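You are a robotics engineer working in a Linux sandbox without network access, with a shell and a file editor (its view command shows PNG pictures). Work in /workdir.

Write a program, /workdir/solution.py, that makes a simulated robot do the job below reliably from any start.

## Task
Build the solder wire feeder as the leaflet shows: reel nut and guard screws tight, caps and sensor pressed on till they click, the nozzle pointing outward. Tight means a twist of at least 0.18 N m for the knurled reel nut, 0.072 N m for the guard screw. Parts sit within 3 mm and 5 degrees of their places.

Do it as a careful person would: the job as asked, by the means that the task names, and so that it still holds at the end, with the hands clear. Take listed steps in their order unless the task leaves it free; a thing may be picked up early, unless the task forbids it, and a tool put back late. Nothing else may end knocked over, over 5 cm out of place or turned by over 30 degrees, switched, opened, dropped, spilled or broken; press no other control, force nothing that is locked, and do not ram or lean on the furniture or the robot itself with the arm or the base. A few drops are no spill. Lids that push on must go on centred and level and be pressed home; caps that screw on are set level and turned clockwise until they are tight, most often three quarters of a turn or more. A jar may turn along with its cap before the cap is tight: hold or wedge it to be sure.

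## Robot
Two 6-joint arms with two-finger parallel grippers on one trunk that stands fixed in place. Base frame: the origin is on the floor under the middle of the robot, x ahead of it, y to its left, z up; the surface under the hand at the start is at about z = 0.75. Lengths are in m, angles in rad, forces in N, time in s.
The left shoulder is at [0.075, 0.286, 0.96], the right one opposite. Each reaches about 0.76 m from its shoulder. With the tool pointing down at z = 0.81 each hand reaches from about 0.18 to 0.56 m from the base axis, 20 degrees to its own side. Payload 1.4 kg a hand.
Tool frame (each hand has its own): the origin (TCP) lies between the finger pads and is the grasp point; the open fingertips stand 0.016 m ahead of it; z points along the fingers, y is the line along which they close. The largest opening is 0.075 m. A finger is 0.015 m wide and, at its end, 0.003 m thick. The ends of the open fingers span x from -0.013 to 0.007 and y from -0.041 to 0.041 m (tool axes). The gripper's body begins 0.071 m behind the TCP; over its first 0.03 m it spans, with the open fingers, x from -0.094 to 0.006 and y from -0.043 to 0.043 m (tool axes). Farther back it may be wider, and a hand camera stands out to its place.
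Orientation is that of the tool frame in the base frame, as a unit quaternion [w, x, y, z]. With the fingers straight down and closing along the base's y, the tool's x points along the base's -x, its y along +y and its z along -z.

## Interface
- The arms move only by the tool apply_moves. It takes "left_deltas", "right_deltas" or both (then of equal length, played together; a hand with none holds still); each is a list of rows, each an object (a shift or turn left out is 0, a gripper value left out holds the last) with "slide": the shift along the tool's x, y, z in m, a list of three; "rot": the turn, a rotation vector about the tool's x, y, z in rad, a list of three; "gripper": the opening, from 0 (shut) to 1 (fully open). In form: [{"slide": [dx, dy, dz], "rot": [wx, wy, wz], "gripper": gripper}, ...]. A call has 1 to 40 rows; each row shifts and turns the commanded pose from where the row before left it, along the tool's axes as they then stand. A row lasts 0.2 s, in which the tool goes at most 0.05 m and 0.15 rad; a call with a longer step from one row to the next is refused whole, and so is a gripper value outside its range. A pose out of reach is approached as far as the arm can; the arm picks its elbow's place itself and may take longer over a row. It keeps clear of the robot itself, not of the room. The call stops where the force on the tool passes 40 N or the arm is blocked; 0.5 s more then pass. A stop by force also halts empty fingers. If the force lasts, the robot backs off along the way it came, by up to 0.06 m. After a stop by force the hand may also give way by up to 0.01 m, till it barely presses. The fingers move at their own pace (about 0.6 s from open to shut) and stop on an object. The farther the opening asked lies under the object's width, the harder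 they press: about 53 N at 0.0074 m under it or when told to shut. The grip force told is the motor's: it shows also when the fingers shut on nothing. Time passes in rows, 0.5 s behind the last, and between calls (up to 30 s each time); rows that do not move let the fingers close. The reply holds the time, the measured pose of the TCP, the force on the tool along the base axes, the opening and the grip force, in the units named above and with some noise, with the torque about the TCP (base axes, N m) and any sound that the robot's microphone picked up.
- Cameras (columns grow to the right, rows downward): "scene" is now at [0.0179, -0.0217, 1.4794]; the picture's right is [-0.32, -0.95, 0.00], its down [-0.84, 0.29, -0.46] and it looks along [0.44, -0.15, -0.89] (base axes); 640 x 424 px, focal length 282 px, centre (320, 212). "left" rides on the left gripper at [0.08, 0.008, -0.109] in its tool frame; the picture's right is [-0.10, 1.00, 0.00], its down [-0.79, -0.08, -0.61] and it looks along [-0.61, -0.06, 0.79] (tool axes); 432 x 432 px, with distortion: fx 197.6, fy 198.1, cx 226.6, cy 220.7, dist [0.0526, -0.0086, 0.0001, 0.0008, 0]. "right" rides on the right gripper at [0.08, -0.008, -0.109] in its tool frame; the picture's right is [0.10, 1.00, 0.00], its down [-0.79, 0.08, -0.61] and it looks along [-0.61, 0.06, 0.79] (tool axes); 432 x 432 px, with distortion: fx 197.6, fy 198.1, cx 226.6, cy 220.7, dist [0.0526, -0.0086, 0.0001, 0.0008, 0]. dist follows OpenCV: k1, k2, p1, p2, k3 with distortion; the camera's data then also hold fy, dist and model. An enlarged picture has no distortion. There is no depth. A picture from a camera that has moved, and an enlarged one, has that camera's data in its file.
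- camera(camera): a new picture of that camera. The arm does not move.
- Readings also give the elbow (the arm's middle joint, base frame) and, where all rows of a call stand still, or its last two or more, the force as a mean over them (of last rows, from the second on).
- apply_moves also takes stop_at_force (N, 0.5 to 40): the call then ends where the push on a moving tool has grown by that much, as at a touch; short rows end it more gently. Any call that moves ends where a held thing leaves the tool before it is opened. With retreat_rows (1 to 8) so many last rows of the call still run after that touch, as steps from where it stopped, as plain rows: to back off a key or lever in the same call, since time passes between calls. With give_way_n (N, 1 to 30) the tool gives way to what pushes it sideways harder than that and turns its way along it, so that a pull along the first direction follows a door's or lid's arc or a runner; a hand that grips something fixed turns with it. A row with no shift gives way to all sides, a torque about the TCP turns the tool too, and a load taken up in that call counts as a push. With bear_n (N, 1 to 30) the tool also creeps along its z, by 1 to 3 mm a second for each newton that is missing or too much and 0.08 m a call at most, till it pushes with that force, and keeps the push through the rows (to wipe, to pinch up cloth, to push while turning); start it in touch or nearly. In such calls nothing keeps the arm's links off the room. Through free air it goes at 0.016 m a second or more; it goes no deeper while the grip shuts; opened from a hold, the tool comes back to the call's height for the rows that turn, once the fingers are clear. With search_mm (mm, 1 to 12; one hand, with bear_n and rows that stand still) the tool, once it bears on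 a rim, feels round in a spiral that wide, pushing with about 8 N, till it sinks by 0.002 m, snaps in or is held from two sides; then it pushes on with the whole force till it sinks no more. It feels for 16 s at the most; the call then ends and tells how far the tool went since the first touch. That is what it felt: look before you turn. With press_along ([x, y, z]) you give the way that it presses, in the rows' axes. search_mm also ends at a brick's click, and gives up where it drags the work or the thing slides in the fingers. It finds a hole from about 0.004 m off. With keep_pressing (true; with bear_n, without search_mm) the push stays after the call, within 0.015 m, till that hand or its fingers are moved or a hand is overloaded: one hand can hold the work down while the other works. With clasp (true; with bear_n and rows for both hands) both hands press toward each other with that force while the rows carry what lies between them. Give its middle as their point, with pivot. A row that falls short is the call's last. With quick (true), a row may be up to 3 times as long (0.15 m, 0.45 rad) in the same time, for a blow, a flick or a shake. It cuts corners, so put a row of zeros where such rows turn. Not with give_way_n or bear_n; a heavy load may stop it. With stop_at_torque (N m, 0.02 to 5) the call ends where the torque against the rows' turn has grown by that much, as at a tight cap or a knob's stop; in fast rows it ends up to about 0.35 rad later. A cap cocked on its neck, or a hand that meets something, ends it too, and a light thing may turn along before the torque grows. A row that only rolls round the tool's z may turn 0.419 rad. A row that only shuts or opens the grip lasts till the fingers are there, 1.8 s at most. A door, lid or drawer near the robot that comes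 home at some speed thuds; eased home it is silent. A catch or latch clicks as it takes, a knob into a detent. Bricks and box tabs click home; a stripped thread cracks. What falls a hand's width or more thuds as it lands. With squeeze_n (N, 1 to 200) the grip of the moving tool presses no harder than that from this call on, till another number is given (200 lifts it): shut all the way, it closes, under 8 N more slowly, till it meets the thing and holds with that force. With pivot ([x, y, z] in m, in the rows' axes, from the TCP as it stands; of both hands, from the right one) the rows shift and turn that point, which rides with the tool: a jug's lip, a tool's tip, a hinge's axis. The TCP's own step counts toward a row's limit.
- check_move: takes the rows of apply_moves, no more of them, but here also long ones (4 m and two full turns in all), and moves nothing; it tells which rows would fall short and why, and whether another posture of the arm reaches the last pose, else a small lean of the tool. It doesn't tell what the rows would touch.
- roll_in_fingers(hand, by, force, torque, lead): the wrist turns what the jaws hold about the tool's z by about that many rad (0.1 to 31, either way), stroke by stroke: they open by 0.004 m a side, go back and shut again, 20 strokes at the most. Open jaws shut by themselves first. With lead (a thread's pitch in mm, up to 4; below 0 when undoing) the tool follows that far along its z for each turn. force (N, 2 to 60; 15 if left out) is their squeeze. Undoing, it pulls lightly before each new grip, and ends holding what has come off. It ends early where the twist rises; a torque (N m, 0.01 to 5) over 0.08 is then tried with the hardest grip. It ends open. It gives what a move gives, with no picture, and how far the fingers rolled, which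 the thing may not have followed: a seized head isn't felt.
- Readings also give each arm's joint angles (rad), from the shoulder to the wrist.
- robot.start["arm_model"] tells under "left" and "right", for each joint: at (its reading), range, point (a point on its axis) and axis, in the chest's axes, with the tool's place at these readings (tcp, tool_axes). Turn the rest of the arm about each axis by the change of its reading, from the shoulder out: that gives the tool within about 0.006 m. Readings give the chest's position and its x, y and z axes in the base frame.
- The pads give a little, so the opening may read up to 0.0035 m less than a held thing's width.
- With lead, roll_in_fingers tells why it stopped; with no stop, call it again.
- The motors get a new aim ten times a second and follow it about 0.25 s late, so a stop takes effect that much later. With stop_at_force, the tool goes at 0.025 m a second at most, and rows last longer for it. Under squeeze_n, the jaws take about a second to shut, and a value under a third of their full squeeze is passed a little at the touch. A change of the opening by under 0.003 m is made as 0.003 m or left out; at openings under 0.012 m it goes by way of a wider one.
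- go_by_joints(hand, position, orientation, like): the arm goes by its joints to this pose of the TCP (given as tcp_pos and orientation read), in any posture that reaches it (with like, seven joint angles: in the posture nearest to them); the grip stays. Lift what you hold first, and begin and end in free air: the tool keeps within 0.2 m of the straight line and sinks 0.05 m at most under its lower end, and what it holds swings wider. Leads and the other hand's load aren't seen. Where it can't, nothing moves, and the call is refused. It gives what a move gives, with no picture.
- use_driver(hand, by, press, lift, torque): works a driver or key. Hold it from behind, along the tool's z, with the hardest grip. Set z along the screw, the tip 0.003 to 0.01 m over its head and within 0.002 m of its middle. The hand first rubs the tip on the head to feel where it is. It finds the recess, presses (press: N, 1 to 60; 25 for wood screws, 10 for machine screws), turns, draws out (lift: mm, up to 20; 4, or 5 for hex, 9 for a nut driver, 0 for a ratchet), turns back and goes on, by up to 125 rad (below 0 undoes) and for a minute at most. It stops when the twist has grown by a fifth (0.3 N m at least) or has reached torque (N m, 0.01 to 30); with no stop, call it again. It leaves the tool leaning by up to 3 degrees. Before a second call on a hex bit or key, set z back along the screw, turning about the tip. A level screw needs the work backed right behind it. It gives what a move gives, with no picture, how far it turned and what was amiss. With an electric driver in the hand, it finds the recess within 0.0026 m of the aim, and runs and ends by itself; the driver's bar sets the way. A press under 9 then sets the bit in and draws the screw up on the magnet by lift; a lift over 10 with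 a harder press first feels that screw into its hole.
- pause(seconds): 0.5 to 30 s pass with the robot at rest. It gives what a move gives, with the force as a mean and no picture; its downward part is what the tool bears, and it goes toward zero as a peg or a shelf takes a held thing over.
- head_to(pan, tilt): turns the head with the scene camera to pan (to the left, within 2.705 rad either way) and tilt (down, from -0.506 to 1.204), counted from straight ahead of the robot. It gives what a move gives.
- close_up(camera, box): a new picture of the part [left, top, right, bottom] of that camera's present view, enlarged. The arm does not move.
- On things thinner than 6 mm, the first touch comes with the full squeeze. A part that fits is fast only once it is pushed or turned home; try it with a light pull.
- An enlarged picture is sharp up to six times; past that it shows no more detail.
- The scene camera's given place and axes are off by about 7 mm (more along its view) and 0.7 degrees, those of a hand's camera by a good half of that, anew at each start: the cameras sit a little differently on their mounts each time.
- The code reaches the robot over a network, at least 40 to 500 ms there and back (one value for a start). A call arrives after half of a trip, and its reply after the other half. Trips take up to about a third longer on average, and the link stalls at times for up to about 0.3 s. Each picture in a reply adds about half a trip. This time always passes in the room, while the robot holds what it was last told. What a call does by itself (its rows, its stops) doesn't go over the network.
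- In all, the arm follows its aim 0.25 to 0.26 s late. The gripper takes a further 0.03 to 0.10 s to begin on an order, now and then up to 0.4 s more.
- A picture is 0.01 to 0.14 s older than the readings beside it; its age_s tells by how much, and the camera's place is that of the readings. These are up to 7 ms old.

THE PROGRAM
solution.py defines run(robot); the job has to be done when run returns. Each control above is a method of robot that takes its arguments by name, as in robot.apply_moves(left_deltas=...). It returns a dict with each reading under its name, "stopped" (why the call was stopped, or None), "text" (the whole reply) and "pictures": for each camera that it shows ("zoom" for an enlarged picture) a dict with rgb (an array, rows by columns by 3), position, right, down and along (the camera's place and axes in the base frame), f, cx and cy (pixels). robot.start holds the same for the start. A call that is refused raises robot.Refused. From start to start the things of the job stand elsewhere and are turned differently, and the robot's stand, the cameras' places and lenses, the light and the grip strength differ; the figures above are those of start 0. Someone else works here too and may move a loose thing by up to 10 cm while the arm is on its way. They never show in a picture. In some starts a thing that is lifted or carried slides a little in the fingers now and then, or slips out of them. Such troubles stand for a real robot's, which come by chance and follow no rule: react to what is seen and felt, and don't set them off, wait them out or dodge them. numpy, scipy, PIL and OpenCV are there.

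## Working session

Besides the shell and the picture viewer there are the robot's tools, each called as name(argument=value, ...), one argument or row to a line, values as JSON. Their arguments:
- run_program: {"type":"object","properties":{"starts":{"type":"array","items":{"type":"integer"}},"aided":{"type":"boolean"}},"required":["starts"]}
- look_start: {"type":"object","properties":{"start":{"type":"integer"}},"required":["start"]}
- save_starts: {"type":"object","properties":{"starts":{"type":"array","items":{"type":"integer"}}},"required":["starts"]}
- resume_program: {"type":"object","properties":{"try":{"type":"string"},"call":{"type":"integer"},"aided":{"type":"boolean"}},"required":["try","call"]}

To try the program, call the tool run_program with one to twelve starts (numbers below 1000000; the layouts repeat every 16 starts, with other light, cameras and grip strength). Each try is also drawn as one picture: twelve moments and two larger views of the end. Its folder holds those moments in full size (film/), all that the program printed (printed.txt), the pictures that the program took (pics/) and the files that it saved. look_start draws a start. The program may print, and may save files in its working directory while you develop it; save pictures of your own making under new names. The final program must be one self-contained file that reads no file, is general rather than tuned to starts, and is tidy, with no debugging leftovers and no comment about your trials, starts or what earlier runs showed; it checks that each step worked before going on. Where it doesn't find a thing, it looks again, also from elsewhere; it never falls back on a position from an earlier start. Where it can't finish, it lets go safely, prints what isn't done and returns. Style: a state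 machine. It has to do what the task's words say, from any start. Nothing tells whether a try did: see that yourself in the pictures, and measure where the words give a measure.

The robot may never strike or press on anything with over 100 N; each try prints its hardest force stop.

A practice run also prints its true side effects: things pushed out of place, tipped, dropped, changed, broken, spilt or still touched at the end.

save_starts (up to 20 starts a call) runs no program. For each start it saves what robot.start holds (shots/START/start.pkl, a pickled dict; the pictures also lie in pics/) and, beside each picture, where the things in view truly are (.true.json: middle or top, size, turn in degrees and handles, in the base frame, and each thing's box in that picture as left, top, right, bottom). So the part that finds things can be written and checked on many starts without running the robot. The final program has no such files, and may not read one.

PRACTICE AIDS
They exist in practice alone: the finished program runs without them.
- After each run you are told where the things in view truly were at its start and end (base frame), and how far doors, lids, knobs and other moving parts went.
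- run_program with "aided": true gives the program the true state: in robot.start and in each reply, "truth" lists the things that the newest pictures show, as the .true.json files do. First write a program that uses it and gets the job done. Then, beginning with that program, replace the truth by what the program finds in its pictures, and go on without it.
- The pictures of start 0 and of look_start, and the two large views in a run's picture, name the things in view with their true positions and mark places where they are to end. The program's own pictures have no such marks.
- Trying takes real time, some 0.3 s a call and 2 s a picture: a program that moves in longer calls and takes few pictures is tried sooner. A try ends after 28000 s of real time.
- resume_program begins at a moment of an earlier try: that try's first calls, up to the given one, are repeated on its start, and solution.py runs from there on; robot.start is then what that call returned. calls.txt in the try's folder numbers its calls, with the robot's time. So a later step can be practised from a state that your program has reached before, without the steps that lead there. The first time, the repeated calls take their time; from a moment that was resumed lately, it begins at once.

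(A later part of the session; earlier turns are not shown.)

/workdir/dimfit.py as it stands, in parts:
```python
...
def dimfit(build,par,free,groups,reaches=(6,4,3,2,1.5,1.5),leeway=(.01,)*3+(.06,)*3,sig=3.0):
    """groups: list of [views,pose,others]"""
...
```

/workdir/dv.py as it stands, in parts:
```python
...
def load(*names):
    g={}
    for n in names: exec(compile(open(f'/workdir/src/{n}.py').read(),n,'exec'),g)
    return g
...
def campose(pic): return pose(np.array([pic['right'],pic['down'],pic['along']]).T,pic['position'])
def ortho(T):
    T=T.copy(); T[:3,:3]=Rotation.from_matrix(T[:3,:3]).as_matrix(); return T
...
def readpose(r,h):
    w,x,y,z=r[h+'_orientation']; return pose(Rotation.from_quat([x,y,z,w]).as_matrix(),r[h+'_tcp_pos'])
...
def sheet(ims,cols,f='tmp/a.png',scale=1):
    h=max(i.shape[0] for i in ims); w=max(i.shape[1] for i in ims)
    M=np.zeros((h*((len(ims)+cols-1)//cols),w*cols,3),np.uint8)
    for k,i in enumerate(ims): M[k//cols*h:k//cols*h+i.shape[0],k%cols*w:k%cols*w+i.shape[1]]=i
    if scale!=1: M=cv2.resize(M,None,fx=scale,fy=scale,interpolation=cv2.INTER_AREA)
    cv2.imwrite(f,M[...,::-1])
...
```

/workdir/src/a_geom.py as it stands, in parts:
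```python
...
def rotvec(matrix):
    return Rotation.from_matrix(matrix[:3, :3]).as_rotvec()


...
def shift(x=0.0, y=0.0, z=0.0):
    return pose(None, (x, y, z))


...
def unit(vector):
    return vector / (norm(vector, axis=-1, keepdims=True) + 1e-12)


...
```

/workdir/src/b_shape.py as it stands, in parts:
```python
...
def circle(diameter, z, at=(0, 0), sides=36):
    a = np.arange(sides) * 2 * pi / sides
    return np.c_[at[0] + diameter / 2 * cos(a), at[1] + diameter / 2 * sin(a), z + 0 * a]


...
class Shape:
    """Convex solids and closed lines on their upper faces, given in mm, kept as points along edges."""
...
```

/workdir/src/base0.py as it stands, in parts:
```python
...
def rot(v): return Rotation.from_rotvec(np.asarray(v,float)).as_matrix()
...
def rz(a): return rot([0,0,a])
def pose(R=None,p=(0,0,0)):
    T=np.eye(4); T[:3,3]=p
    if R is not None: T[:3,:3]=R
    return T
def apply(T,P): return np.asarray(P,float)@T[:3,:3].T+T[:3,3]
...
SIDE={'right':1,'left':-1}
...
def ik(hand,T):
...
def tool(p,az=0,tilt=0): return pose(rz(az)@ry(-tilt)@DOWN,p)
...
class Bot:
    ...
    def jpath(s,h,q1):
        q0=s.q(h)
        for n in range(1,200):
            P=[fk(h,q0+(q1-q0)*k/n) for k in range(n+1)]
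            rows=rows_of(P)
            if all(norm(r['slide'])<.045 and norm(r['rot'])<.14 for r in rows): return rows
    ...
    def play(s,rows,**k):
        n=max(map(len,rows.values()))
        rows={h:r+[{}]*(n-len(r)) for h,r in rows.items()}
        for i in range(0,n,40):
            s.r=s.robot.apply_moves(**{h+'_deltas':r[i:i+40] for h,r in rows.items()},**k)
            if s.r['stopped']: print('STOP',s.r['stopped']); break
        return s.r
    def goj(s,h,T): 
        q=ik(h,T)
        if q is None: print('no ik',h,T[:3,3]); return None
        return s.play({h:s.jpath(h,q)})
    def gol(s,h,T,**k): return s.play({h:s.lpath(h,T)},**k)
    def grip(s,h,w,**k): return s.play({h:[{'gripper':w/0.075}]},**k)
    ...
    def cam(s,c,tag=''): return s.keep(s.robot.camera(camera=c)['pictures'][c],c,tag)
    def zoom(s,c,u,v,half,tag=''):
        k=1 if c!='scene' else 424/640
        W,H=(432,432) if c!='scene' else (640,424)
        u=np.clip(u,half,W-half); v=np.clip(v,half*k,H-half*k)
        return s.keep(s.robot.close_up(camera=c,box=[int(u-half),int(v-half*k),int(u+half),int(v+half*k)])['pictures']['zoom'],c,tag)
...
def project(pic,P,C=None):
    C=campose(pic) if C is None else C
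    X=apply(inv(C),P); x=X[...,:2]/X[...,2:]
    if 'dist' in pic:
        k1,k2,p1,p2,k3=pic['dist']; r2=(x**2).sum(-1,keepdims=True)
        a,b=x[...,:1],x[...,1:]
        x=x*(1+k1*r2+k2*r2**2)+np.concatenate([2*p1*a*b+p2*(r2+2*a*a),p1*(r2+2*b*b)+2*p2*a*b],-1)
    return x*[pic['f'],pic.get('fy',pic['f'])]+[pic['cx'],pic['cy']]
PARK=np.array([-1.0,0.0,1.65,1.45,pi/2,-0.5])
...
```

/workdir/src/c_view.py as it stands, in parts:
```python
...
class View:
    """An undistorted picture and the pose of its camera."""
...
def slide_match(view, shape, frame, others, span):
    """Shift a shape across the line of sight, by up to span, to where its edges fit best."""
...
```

View /workdir/tmp/a.png

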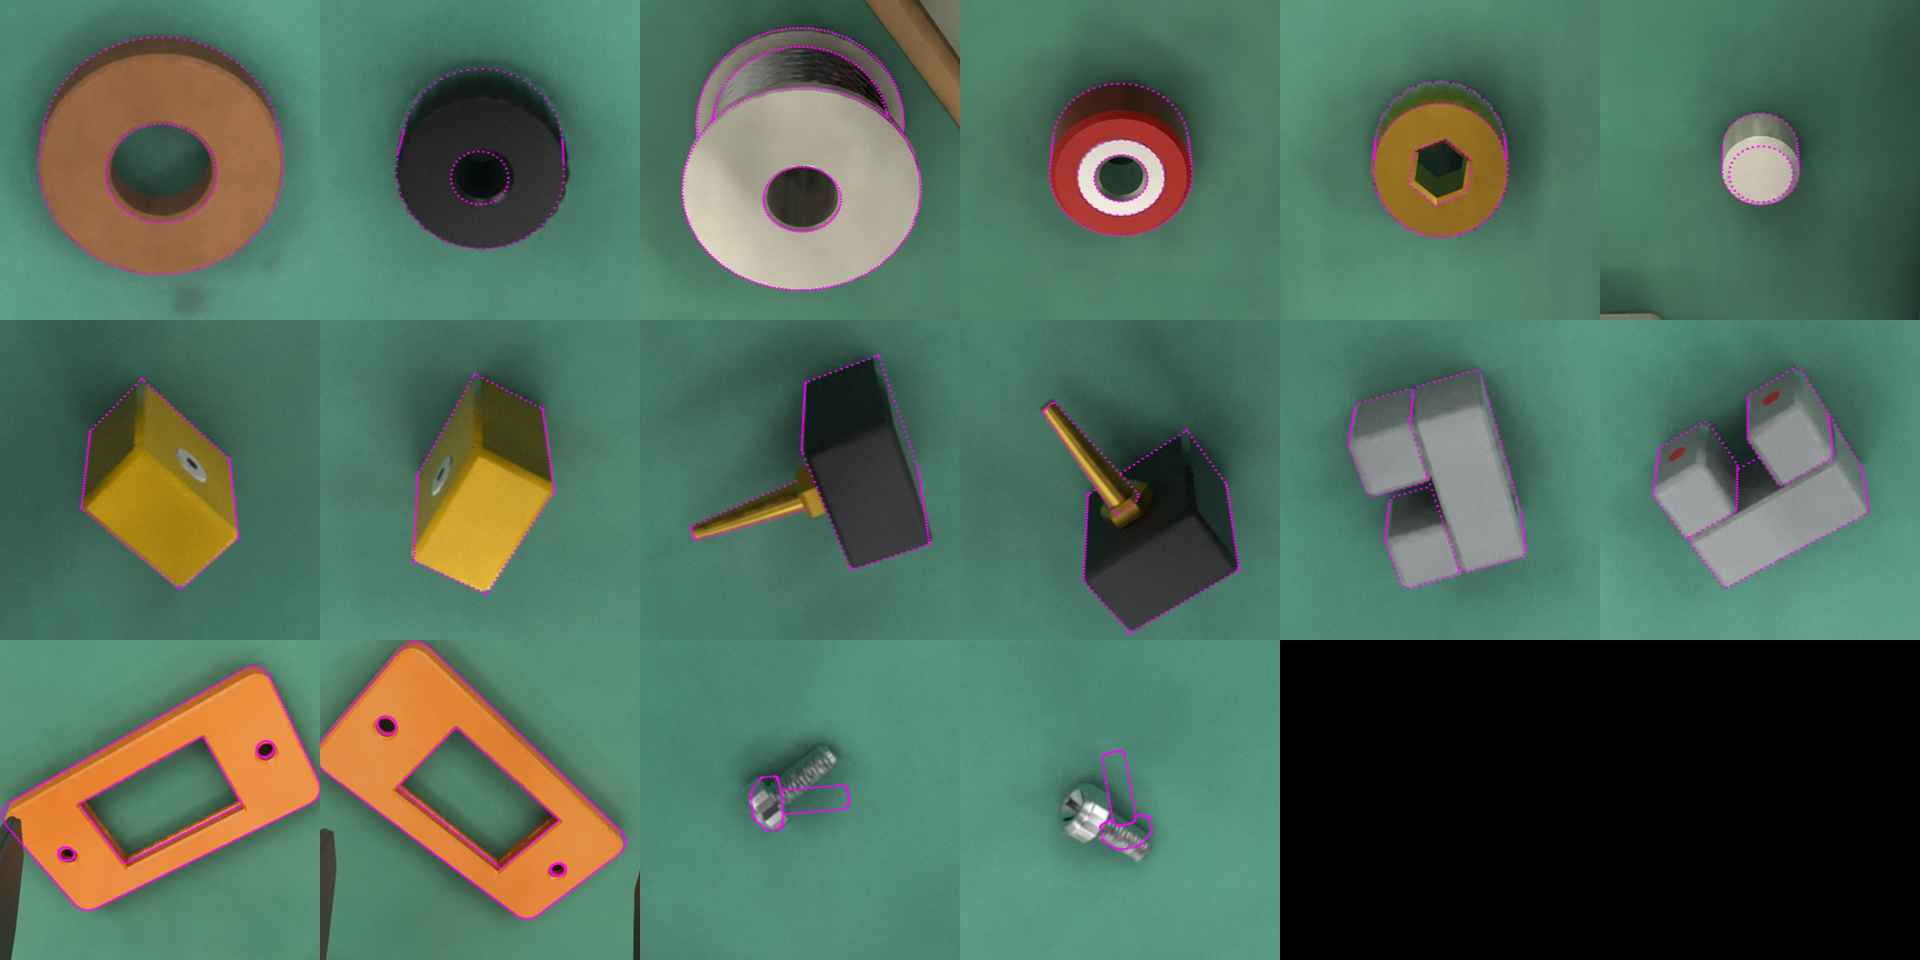

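```bash
cd /workdir
cat > exp.py <<'E'
def main(b,robot):
    b.play({h:b.jpath(h,PARK) for h in SIDE})
    C=pose(rz(radians(-90)),(0.454,-0.034,0.75))
    rng=np.random.default_rng(0)
    for h in SIDE:
        s=SIDE[h]
        b.goj(h,tool((0.36,-s*0.42,.88),0,0))
        for w in (.075,.04,.02,0):
            b.grip(h,w); b.play({h:[{}]*2})
            for sy in ((1,-1) if w>.03 else (0,)):
                p=b.cam(h,'finger') if sy>=0 else p
                u,v=project(p,apply(b.T(h),(0,sy*w/2,0.0))); b.zoom(h,u,v,45,'finger')
        n=0
        while n<16:
            p=np.array([rng.uniform(.22,.52),-s*rng.uniform(-.15,.3),rng.uniform(.9,.96)])
            T=tool(p,np.arctan2(p[1]+s*.3,p[0]-.06)+rng.uniform(-1.9,1.9),rng.uniform(-.35,.6))
            if ik(h,T) is None: continue
            Cm=inv(T)@pose(None,apply(C,(0,0,.046))); d=Cm[:3,3]-(.08,0,-.109)
            x=np.array([d[1],d@(-.79,0,-.61),d@(-.61,0,.79)])
            if x[2]<.1 or abs(x[0]/x[2])>.5 or not -.7<x[1]/x[2]<-.1: continue
            b.goj(h,T); n+=1
            pic=dict(position=apply(b.T(h),(.08,-s*.008,-.109)),f=197.6,cx=226.6,cy=220.7)
            for k,vec in (('right',(s*.1,1,0)),('down',(-.79,s*.08,-.61)),('along',(-.61,s*.06,.79))): pic[k]=b.T(h)[:3,:3]@vec
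            uv=project(pic,apply(C,[(x,y,.046) for x in(-.12,.12) for y in(-.05,.05)]))
            u,v=(uv.min(0)+uv.max(0))/2; b.zoom(h,u,v,min(np.ptp(uv,axis=0).max()/2+5,150),'chassis')
        b.play({h:b.jpath(h,PARK)})
    h='right'
    for n,P,az in (('guard',(0.312,-0.346,.754),0.),('screw',(0.413,-0.4,.753),-0.3),('drive',(0.31,-0.192,.756),0.4)):
        b.grip(h,.075)
        T=tool((0,0,0),az,.65); T[:3,3]=np.array(P)-T[:3,:3]@(0.045,0,0.0)
        T[2,3]=max(T[2,3],.785)
        b.goj(h,pose(None,(0,0,.08))@T); b.gol(h,T)
        p=b.cam(h,n); u,v=project(p,P); b.zoom(h,u,v,70 if n=='guard' else 40,n)
        b.gol(h,pose(None,(0,0,.08))@T)
E
cat src/base0.py exp.py > solution.py
```

```text
(no output)
```

run_program(
  starts=[15,31],
)

```text
start 15: the program ran to its end; ended at 159 s after 123 calls; force stops 0; side effects: none; picture: runs/009_start15/film.png
truly, at the start (base frame, m): feeder chassis middle [0.454, -0.034, 0.806], turned -90.0 degrees; brake disc middle [0.413, 0.32, 0.754], turned -156.0 degrees; solder wire reel middle [0.488, 0.219, 0.768], turned -16.0 degrees; reel collar middle [0.403, 0.164, 0.755], turned 115.0 degrees; drive roller middle [0.31, -0.192, 0.756], turned -165.0 degrees; pinch roller middle [0.381, -0.232, 0.756], turned 38.0 degrees; inlet guide middle [0.539, 0.285, 0.764], turned 41.0 degrees; outlet nozzle middle [0.315, -0.073, 0.764], turned 39.0 degrees; roller guard middle [0.312, -0.346, 0.754], turned 123.0 degrees; knurled reel nut middle [0.296, 0.071, 0.757], turned -43.0 degrees; roller cap middle [0.536, -0.07, 0.755], turned 177.0 degrees; roller cap middle [0.564, 0.042, 0.755], turned -45.0 degrees; wire sensor middle [0.268, 0.143, 0.758], turned -75.0 degrees;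 guard screw middle [0.577, -0.14, 0.753], turned -167.0 degrees; guard screw middle [0.413, -0.4, 0.753], turned -97.0 degrees; cross screwdriver middle [0.565, -0.353, 0.851], turned -90.0 degrees
truly, at the end (base frame, m): feeder chassis middle [0.454, -0.034, 0.806], turned -90.0 degrees; brake disc middle [0.413, 0.32, 0.754], turned -156.0 degrees; solder wire reel middle [0.488, 0.219, 0.768], turned -16.0 degrees; reel collar middle [0.403, 0.164, 0.755], turned 115.0 degrees; drive roller middle [0.31, -0.192, 0.756], turned -165.0 degrees; pinch roller middle [0.381, -0.232, 0.756], turned 38.0 degrees; inlet guide middle [0.539, 0.285, 0.764], turned 41.0 degrees; outlet nozzle middle [0.315, -0.073, 0.764], turned 39.0 degrees; roller guard middle [0.312, -0.346, 0.754], turned 123.0 degrees; knurled reel nut middle [0.296, 0.071, 0.757], turned -43.0 degrees; roller cap middle [0.564, 0.042, 0.755], turned -45.0 degrees; wire sensor middle [0.268, 0.143, 0.758], turned -75.0 degrees; guard screw middle [0.577, -0.14, 0.753], turned -167.0 degrees; way bar (green end pushed in: it drives in; red: o middle [0.559, -0.27, 0.858], slid to 0.005 (shut -0.005, open 0.005); electric cross screwdriver middle [0.564, -0.27, 0.909], turned -90.0 degrees; electric cross screwdriver shaft middle [0.565, -0.269, 0.805], turned to -0.0 degrees (shut 0.0, open 360.0)
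truly, parts that move: way bar (green end pushed in: it drives in; red: o slides from -5 (shut) to 5 (open) mm: 5 at the start, 5 to 5 on the way, 5 at the end; electric cross screwdriver shaft turns from 0 (shut) to 360 (open) degrees: -0 at the start, -0 to -0 on the way, -0 at the end

start 31: the program ran to its end; ended at 165 s after 123 calls; force stops 0; side effects: none; picture: runs/009_start31/film.png
truly, at the start (base frame, m): feeder chassis middle [0.454, -0.034, 0.806], turned -90.0 degrees; brake disc middle [0.413, 0.32, 0.754], turned -156.0 degrees; solder wire reel middle [0.488, 0.219, 0.768], turned -16.0 degrees; reel collar middle [0.403, 0.164, 0.755], turned 115.0 degrees; drive roller middle [0.31, -0.192, 0.756], turned -165.0 degrees; pinch roller middle [0.381, -0.232, 0.756], turned 38.0 degrees; inlet guide middle [0.54, 0.285, 0.764], turned 41.0 degrees; outlet nozzle middle [0.315, -0.073, 0.764], turned 39.0 degrees; roller guard middle [0.312, -0.346, 0.754], turned 123.0 degrees; knurled reel nut middle [0.296, 0.071, 0.757], turned -43.0 degrees; roller cap middle [0.564, 0.042, 0.755], turned -45.0 degrees; wire sensor middle [0.268, 0.143, 0.758], turned -75.0 degrees; guard screw middle [0.577, -0.14, 0.753], turned -167.0 degrees; guard screw middle [0.413, -0.401, 0.753], turned -97.0 degrees; cross screwdriver middle [0.565, -0.353, 0.851], turned -90.0 degrees; electric cross screwdriver middle [0.564, -0.27, 0.909], turned -90.0 degrees
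truly, at the end (base frame, m): feeder chassis middle [0.454, -0.034, 0.806], turned -90.0 degrees; brake disc middle [0.413, 0.32, 0.754], turned -156.0 degrees; solder wire reel middle [0.488, 0.219, 0.768], turned -16.0 degrees; reel collar middle [0.403, 0.164, 0.755], turned 115.0 degrees; drive roller middle [0.31, -0.192, 0.756], turned -165.0 degrees; pinch roller middle [0.381, -0.232, 0.756], turned 38.0 degrees; inlet guide middle [0.54, 0.285, 0.764], turned 41.0 degrees; outlet nozzle middle [0.315, -0.073, 0.764], turned 39.0 degrees; roller guard middle [0.312, -0.346, 0.754], turned 123.0 degrees; knurled reel nut middle [0.296, 0.071, 0.757], turned -43.0 degrees; roller cap middle [0.564, 0.042, 0.755], turned -45.0 degrees; wire sensor middle [0.268, 0.143, 0.758], turned -75.0 degrees; guard screw middle [0.577, -0.14, 0.753], turned -167.0 degrees; way bar (green end pushed in: it drives in; red: o middle [0.559, -0.27, 0.858], slid to 0.005 (shut -0.005, open 0.005); electric cross screwdriver middle [0.564, -0.27, 0.909], turned -90.0 degrees; electric cross screwdriver shaft middle [0.565, -0.27, 0.805], turned to -0.0 degrees (shut 0.0, open 360.0)
truly, parts that move: way bar (green end pushed in: it drives in; red: o slides from -5 (shut) to 5 (open) mm: 5 at the start, 5 to 5 on the way, 5 at the end; electric cross screwdriver shaft turns from 0 (shut) to 360 (open) degrees: -0 at the start, -0 to -0 on the way, -0 at the end
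```

```bash
cd /workdir; ls -d runs/009*
```

```text
runs/009_start15
runs/009_start31
```

```bash
cd /workdir; export OMP_NUM_THREADS=1 OPENBLAS_NUM_THREADS=1; cat > t5.py <<'E'
from dv import *
S=pickle.load(open('runs/009_start15/shots.pkl','rb'))
z=[s for s in S if s['tag']=='finger' and 'dist' not in s['pic']]
o=[s for s in S if s['tag'] in('guard','screw','drive') and 'dist' not in s['pic']]
sheet([s['pic']['rgb'] for s in [z[0],z[1],z[4],z[5],z[11]]+o],4)
for s in [z[0],z[1],z[4],z[5],z[11]]: print(s['cam'],s['r'][s['cam']+'_gripper_width'],s['pic']['f'],s['pic']['cx'],s['pic']['cy'])
print(inv(readpose(z[0]['r'],'right'))@campose(z[0]['pic'])*100)
E
python3 t5.py
```

```text
right 0.075 953.4 -43.3 223.9
right 0.075 953.4 481.4 267.0
right 0.02 950.9 214.2 247.8
right 0.0 950.9 214.2 247.8
left 0.0 950.9 218.8 243.1
[[  9.79 -78.75 -60.84   7.85]
 [ 99.52   7.85   5.85  -0.82]
 [  0.18 -61.12  79.15 -10.87]
 [  0.     0.     0.   100.  ]]
```

View /workdir/tmp/a.png

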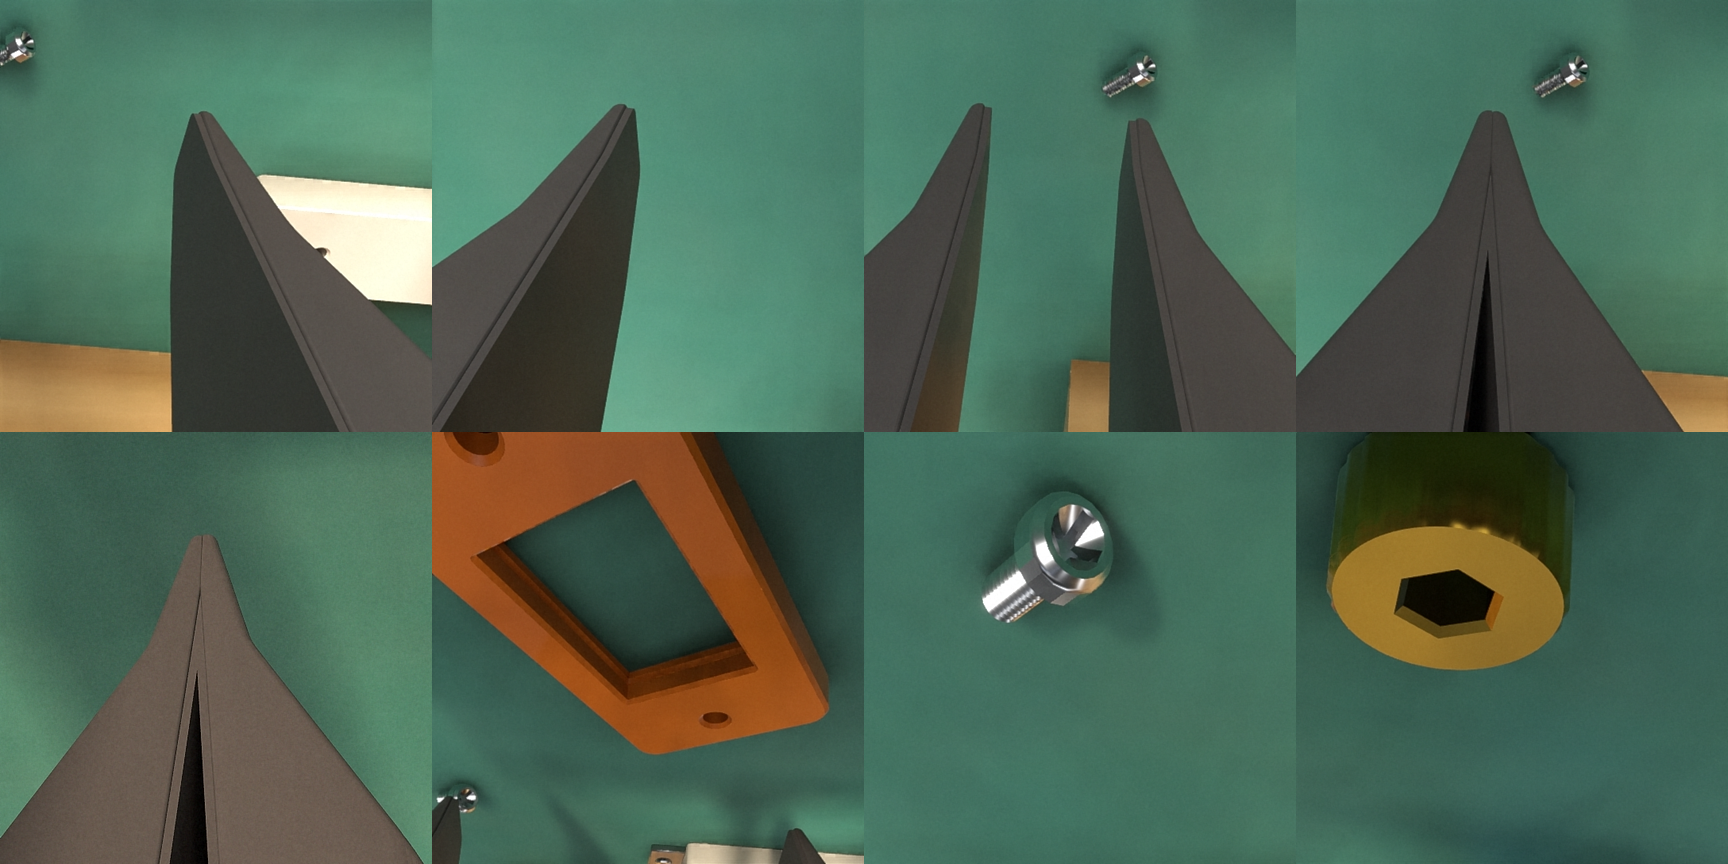

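```bash
cd /workdir; export OMP_NUM_THREADS=1 OPENBLAS_NUM_THREADS=1; cat > t6.py <<'E'
from dimfit import *
import dimfit as df
class FV:
    """a view of one finger: shifts/mirrors the shape"""
    def __init__(s,v,side,w): s.v,s.side,s.w=v,side,w
    def outline(s,sh,T,others=(),most=500):
        a=T@shift(0,s.side*s.w/2); o=T@shift(0,-s.side*s.w/2)
        P,px,n,l=s.v.outline(sh.f[s.side],a,[(sh.f[-s.side],o,.0003)],most)
        k=(P[:,2]>-.034)&(abs(P[:,1])+s.w/2>.003)
        return P[k],px[k],n[k],l[k]
    def nearest_edges(s,*a): return s.v.nearest_edges(*a)
def finger(side,xa,xb,xc,xd,xe,xf,y0,y1,t0,t1,t2,zk,xo,xk,xg,zb,zt):
    m=np.array([1,side,1])
    yi=lambda z:y0+(y1-y0)*(16-z)/56
    tip=np.array([(xa,y0,16),(xb,y0,zb),(xo,t0,zt),(xo,t0-1.2,zt+.8),(xb,t0,zb),(xc,yi(zk),zk),(xd,yi(zk),zk),(xk,t1,zk),(xc+6,t1-2,zk)])*m
    base=np.array([(xc,yi(zk),zk),(xd,yi(zk),zk),(xk,t1,zk),(xc+6,t1-2,zk),(xe,yi(-40),-40),(xf,yi(-40),-40),(xg,t2,-40),(xe+10,t2-8,-40)])*m
    return Shape([tip,base],spacing=.7)
class Both:
    def __init__(s,**p): s.f={k:finger(k,**p) for k in(1,-1)}; s.middle=np.zeros(3)
par=dict(xa=6.5,xb=-6,xc=-26,xd=14,xe=-58,xf=28,y0=0,y1=2,t0=2.6,t1=7.5,t2=22,zk=-5,xo=6.5,xk=14,xg=28,zb=16,zt=15.2)
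G=[]
for st in (15,31):
    S=pickle.load(open(f'runs/009_start{st}/shots.pkl','rb'))
    for h in('right','left'):
        z=[s for s in S if s['tag']=='finger' and 'dist' not in s['pic'] and s['cam']==h]
        vs=[]
        for s,sides in zip(z,[(1,),(-1,),(1,),(-1,),(1,-1),(1,-1)]):
            v=View(s['pic'],inv(readpose(s['r'],h))@ortho(campose(s['pic'])))
            vs+=[FV(v,k,s['r'][h+'_gripper_width']) for k in sides]
        # coarse: slide
        sh=Both(**par)
        T,_=slide_match(vs[-1].v,Shape([c*1000 for k in(1,-1) for c in sh.f[k].corners]),np.eye(4),(),.008)
        G.append([vs,T,()]); print(T[:3,3]*1000,vs[0].v.eye*1000)
free=[k for k in par if k not in('xa',)]
par=dimfit(Both,par,free,G,(16,12,9,6,4,3,2,1.5,1.5),leeway=(.003,)*3+(.005,)*3,sig=4)
for g in G: print(g[1][:3,3]*1000,degrees(rotvec(g[1])),apply(inv(g[1]),g[0][0].v.eye)*1000)
sh=Both(**par); ims=[]
for g in (G[0],G[3]):
  for j in ([0],[1],[4,5],[6,7]):
    im=g[0][j[0]].v.rgb.copy()
    for k in j:
        for p in g[0][k].outline(sh,g[1],most=999)[1]: cv2.circle(im,tuple(np.int32(p*8)),4,(255,0,255),-1,cv2.LINE_AA,3)
    ims.append(im)
sheet(ims,4)
E
time python3 t6.py
```

```text
[ 0.78 -4.62  0.93] [  78.52   -8.21 -108.73]
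[-2.33 -2.64 -2.  ] [  79.32    7.89 -108.75]
[-0.2   0.31 -0.17] [  81.16   -8.75 -109.06]
[0.1  2.44 0.26] [  80.23    7.2  -108.97]
xb=-3.49(0.20) xc=-14.51(0.05) xd=8.34(0.10) xe=-51.47(0.53) xf=28.00(4.00) y0=-0.06(0.02) y1=1.58(0.07) t0=3.00(0.08) t1=4.69(0.16) t2=22.71(1.33) zk=7.05(0.06) xo=6.76(0.20) xk=6.59(0.26) xg=29.07(0.37) zb=16.21(0.16) zt=16.16(0.35) inl 0.73
[ 2.75 -4.16 -3.26] [ 0.06 -0.3   0.38] [  75.18   -4.66 -105.87]
[ 2.56 -1.27 -0.08] [-0.21  0.03 -0.07] [  76.8     9.65 -108.6 ]
[ 2.87 -0.63 -0.59] [0.17 0.04 0.26] [  78.34   -8.79 -108.38]
[-2.    2.28  2.97] [ 0.27 -0.37  0.26] [  81.53    4.02 -112.49]
real	0m16.517s
user	0m16.185s
sys	0m0.265s
```

View /workdir/tmp/a.png

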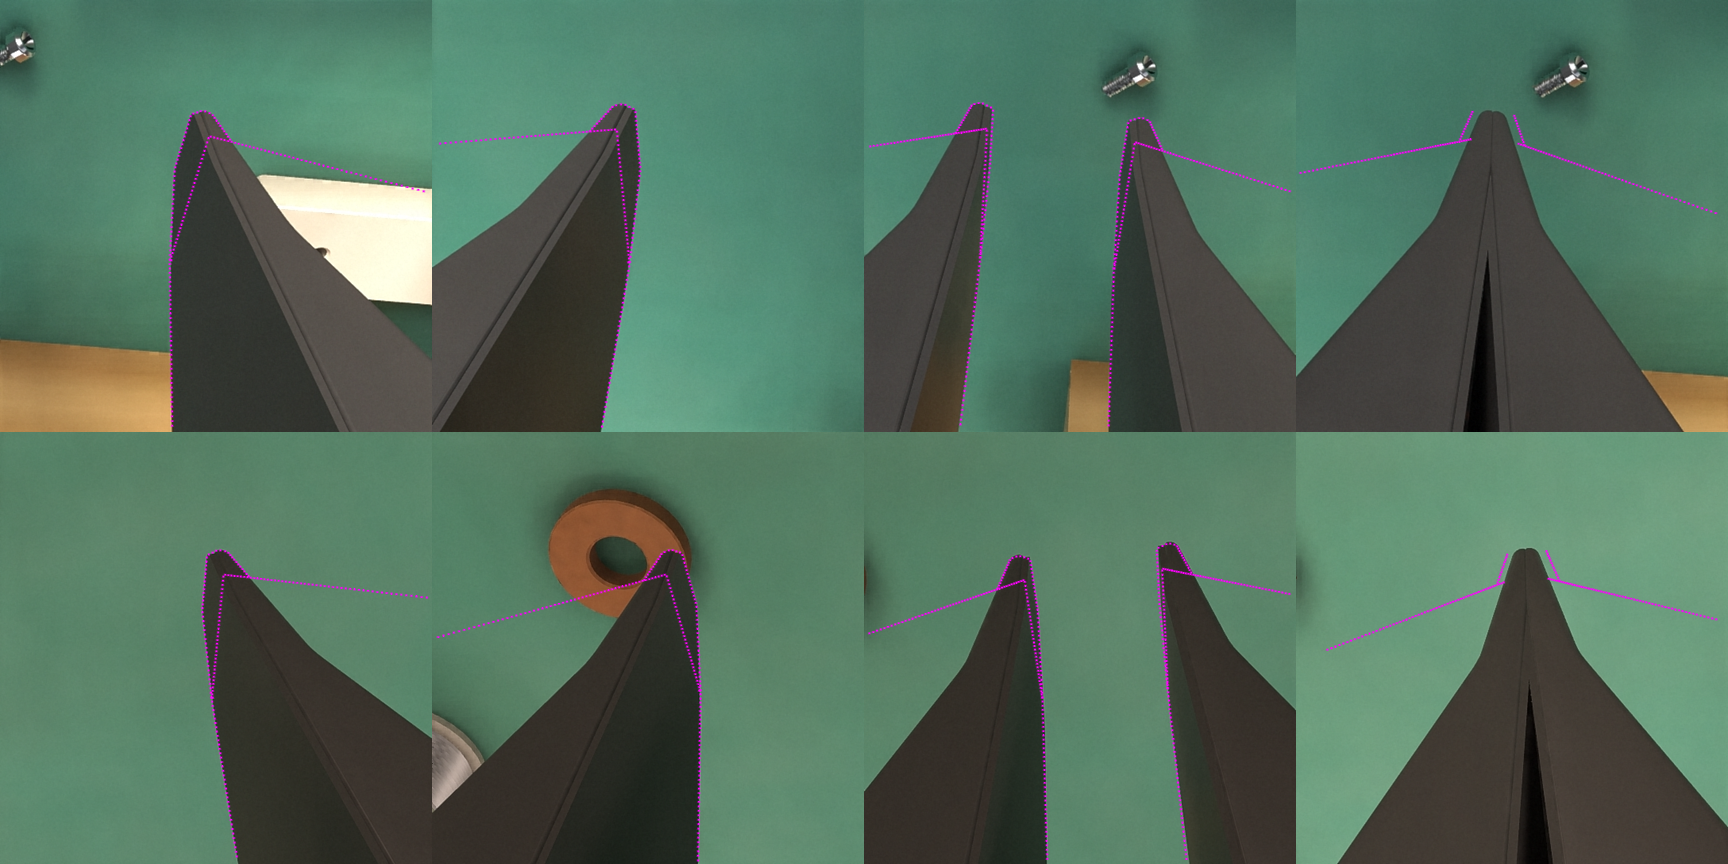

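```bash
cd /workdir; export OMP_NUM_THREADS=1 OPENBLAS_NUM_THREADS=1; python3 - <<'E'
from dv import *
S=pickle.load(open('runs/009_start15/shots.pkl','rb')); h='right'
z=[s for s in S if s['tag']=='finger' and 'dist' not in s['pic'] and s['cam']==h]
T=pose(rot(radians([0.06,-.3,.38])),np.array([2.75,-4.16,-3.26])*MM)
V=[View(s['pic'],inv(T)@inv(readpose(s['r'],h))@ortho(campose(s['pic']))) for s in z]
W=[s['r'][h+'_gripper_width'] for s in z]
def ray(k,side,uv):
    m=np.array([1,side,1]); return (V[k].eye*m-(0,W[k]/2,0))*1000,unit(V[k].ray(uv)*m)
def tri(obs):
    A=np.zeros((3,3));b=np.zeros(3)
    for o in obs:
        e,d=ray(*o); M=np.eye(3)-np.outer(d,d); A+=M;b+=M@e
    return np.linalg.solve(A,b)
def line(obs,zs):
    N=[];c=[]
    for k,s,a,b in obs:
        e,d=ray(k,s,a); n=unit(np.cross(d,ray(k,s,b)[1])); N.append(n); c.append(n@e)
    N=np.array(N);c=np.array(c)
    for zz in zs: print('  z',zz,np.linalg.lstsq(N[:,:2],c-N[:,2]*zz,rcond=None)[0])
print('kink',tri([(5,-1,(141,217)),(5,1,(247,232)),(1,-1,(88,208)),(4,-1,(49,210)),(4,1,(334,233))]))
print('outer lower'); line([(5,-1,(141,217),(0,376)),(5,1,(247,232),(387,431)),(1,-1,(88,208),(0,265)),(0,1,(310,243),(431,360))],(-5,-20,-40))
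print('outer upper'); line([(5,-1,(141,217),(182,118)),(5,1,(247,232),(211,120)),(1,-1,(88,208),(180,109)),(0,1,(295,228),(212,116))],(16,5,-5))
print('pad +x edge'); line([(1,-1,(203,112),(12,431)),(0,1,(193,116),(331,431)),(4,-1,(127,108),(50,431)),(4,1,(266,122),(313,431))],(16,5,-5,-20,-40))
E
```

```text
kink [  8.06   6.78 -13.1 ]
outer lower
  z -5 [8.99 2.24]
  z -20 [9.14 8.47]
  z -40 [ 9.34 16.77]
outer upper
  z 16 [8.39 1.27]
  z 5 [8.56 3.09]
  z -5 [8.72 4.75]
pad +x edge
  z 16 [5.95 0.27]
  z 5 [5.94 0.71]
  z -5 [5.94 1.11]
  z -20 [5.94 1.71]
  z -40 [5.93 2.51]
```

```bash
cd /workdir; export OMP_NUM_THREADS=1 OPENBLAS_NUM_THREADS=1; python3 - <<'E'
s=open('t6.py').read()
a=s.index('def finger'); b=s.index('class Both')
s=s[:a]+'''def finger(side,xa,xb,xc,zc,xe,y0,y1,t0,t1,t2,zk,xo,xk,zb,zt,r):
    m=np.array([1,side,1])
    yi=lambda z:y0+(y1-y0)*(16-z)/56
    xi=lambda z:xc+(xe-xc)*(zc-z)/(zc+40)
    tip=np.array([(xa,y0,16),(xb,y0,zb),(xo,1.3,zt),(xo,t0,zt-r),(xb,t0,zb-r),(xc,yi(zc),zc),(xi(zk),yi(zk),zk),(xa,yi(zk),zk),(xk,yi(zk)+1.3,zk),(xk,t1,zk),(xi(zk)+4,t1-2,zk)])*m
    base=np.array([(xi(zk),yi(zk),zk),(xa,yi(zk),zk),(xk,yi(zk)+1.3,zk),(xk,t1,zk),(xi(zk)+4,t1-2,zk),(xe,yi(-40),-40),(xa,yi(-40),-40),(xk,yi(-40)+1.3,-40),(xk,t2,-40),(xe+4,t2-6,-40)])*m
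    print(np.round(tip,1).tolist(),np.round(base,1).tolist()) if SHOW and side==1 else 0
    sh=Shape([tip,base],spacing=.7)
    k=abs(sh.point[:,2]-zk*MM)>1e-6
    for n in 'point tangent face other_face owner length'.split(): setattr(sh,n,getattr(sh,n)[k])
    return sh
SHOW=0
'''+s[b:]
a=s.index('par=dict('); b=s.index('G=[]')
s=s[:a]+"par=dict(xa=4.8,xb=-5,xc=-16,zc=7,xe=-53,y0=0,y1=2.3,t0=2.6,t1=6.6,t2=16.7,zk=-13,xo=6.5,xk=7,zb=16,zt=15.5,r=1)\n"+s[b:]
s=s.replace("(16,12,9,6,4,3,2,1.5,1.5)","(12,9,6,4,3,2,1.5,1.5)").replace("sig=4","sig=2").replace("sh=Both(**par); ims","SHOW=1;sh=Both(**par); ims")
open('t6.py','w').write(s)
E
python3 t6.py | tail -6
```

```text
xb=-5.51(0.19) xc=-18.53(0.46) zc=4.15(0.51) xe=-52.67(0.59) y0=-0.05(0.02) y1=1.62(0.07) t0=2.91(0.05) t1=7.70(0.04) t2=19.80(0.10) zk=-10.82(0.19) xo=5.10(0.16) xk=5.16(0.16) zb=16.03(0.21) zt=16.65(0.24) r=-0.04(0.22) inl 0.85
[ 4.31 -4.22 -3.2 ] [-0.12 -0.12  0.27] [  73.97   -4.1  -105.7 ]
[ 4.15 -1.32  0.08] [-0.38 -0.01 -0.11] [  75.13   10.06 -108.78]
[ 4.46 -0.63 -0.29] [ 0.19 -0.26  0.24] [  76.16   -8.81 -109.1 ]
[-0.44  2.22  3.1 ] [ 0.12 -0.28  0.16] [  80.14    4.53 -112.47]
[[4.8, -0.1, 16.0], [-5.5, -0.1, 16.0], [5.1, 1.3, 16.7], [5.1, 2.9, 16.7], [-5.5, 2.9, 16.1], [-18.5, 0.3, 4.2], [-30.1, 0.7, -10.8], [4.8, 0.7, -10.8], [5.2, 2.0, -10.8], [5.2, 7.7, -10.8], [-26.1, 5.7, -10.8]] [[-30.1, 0.7, -10.8], [4.8, 0.7, -10.8], [5.2, 2.0, -10.8], [5.2, 7.7, -10.8], [-26.1, 5.7, -10.8], [-52.7, 1.6, -40.0], [4.8, 1.6, -40.0], [5.2, 2.9, -40.0], [5.2, 19.8, -40.0], [-48.7, 13.8, -40.0]]
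```

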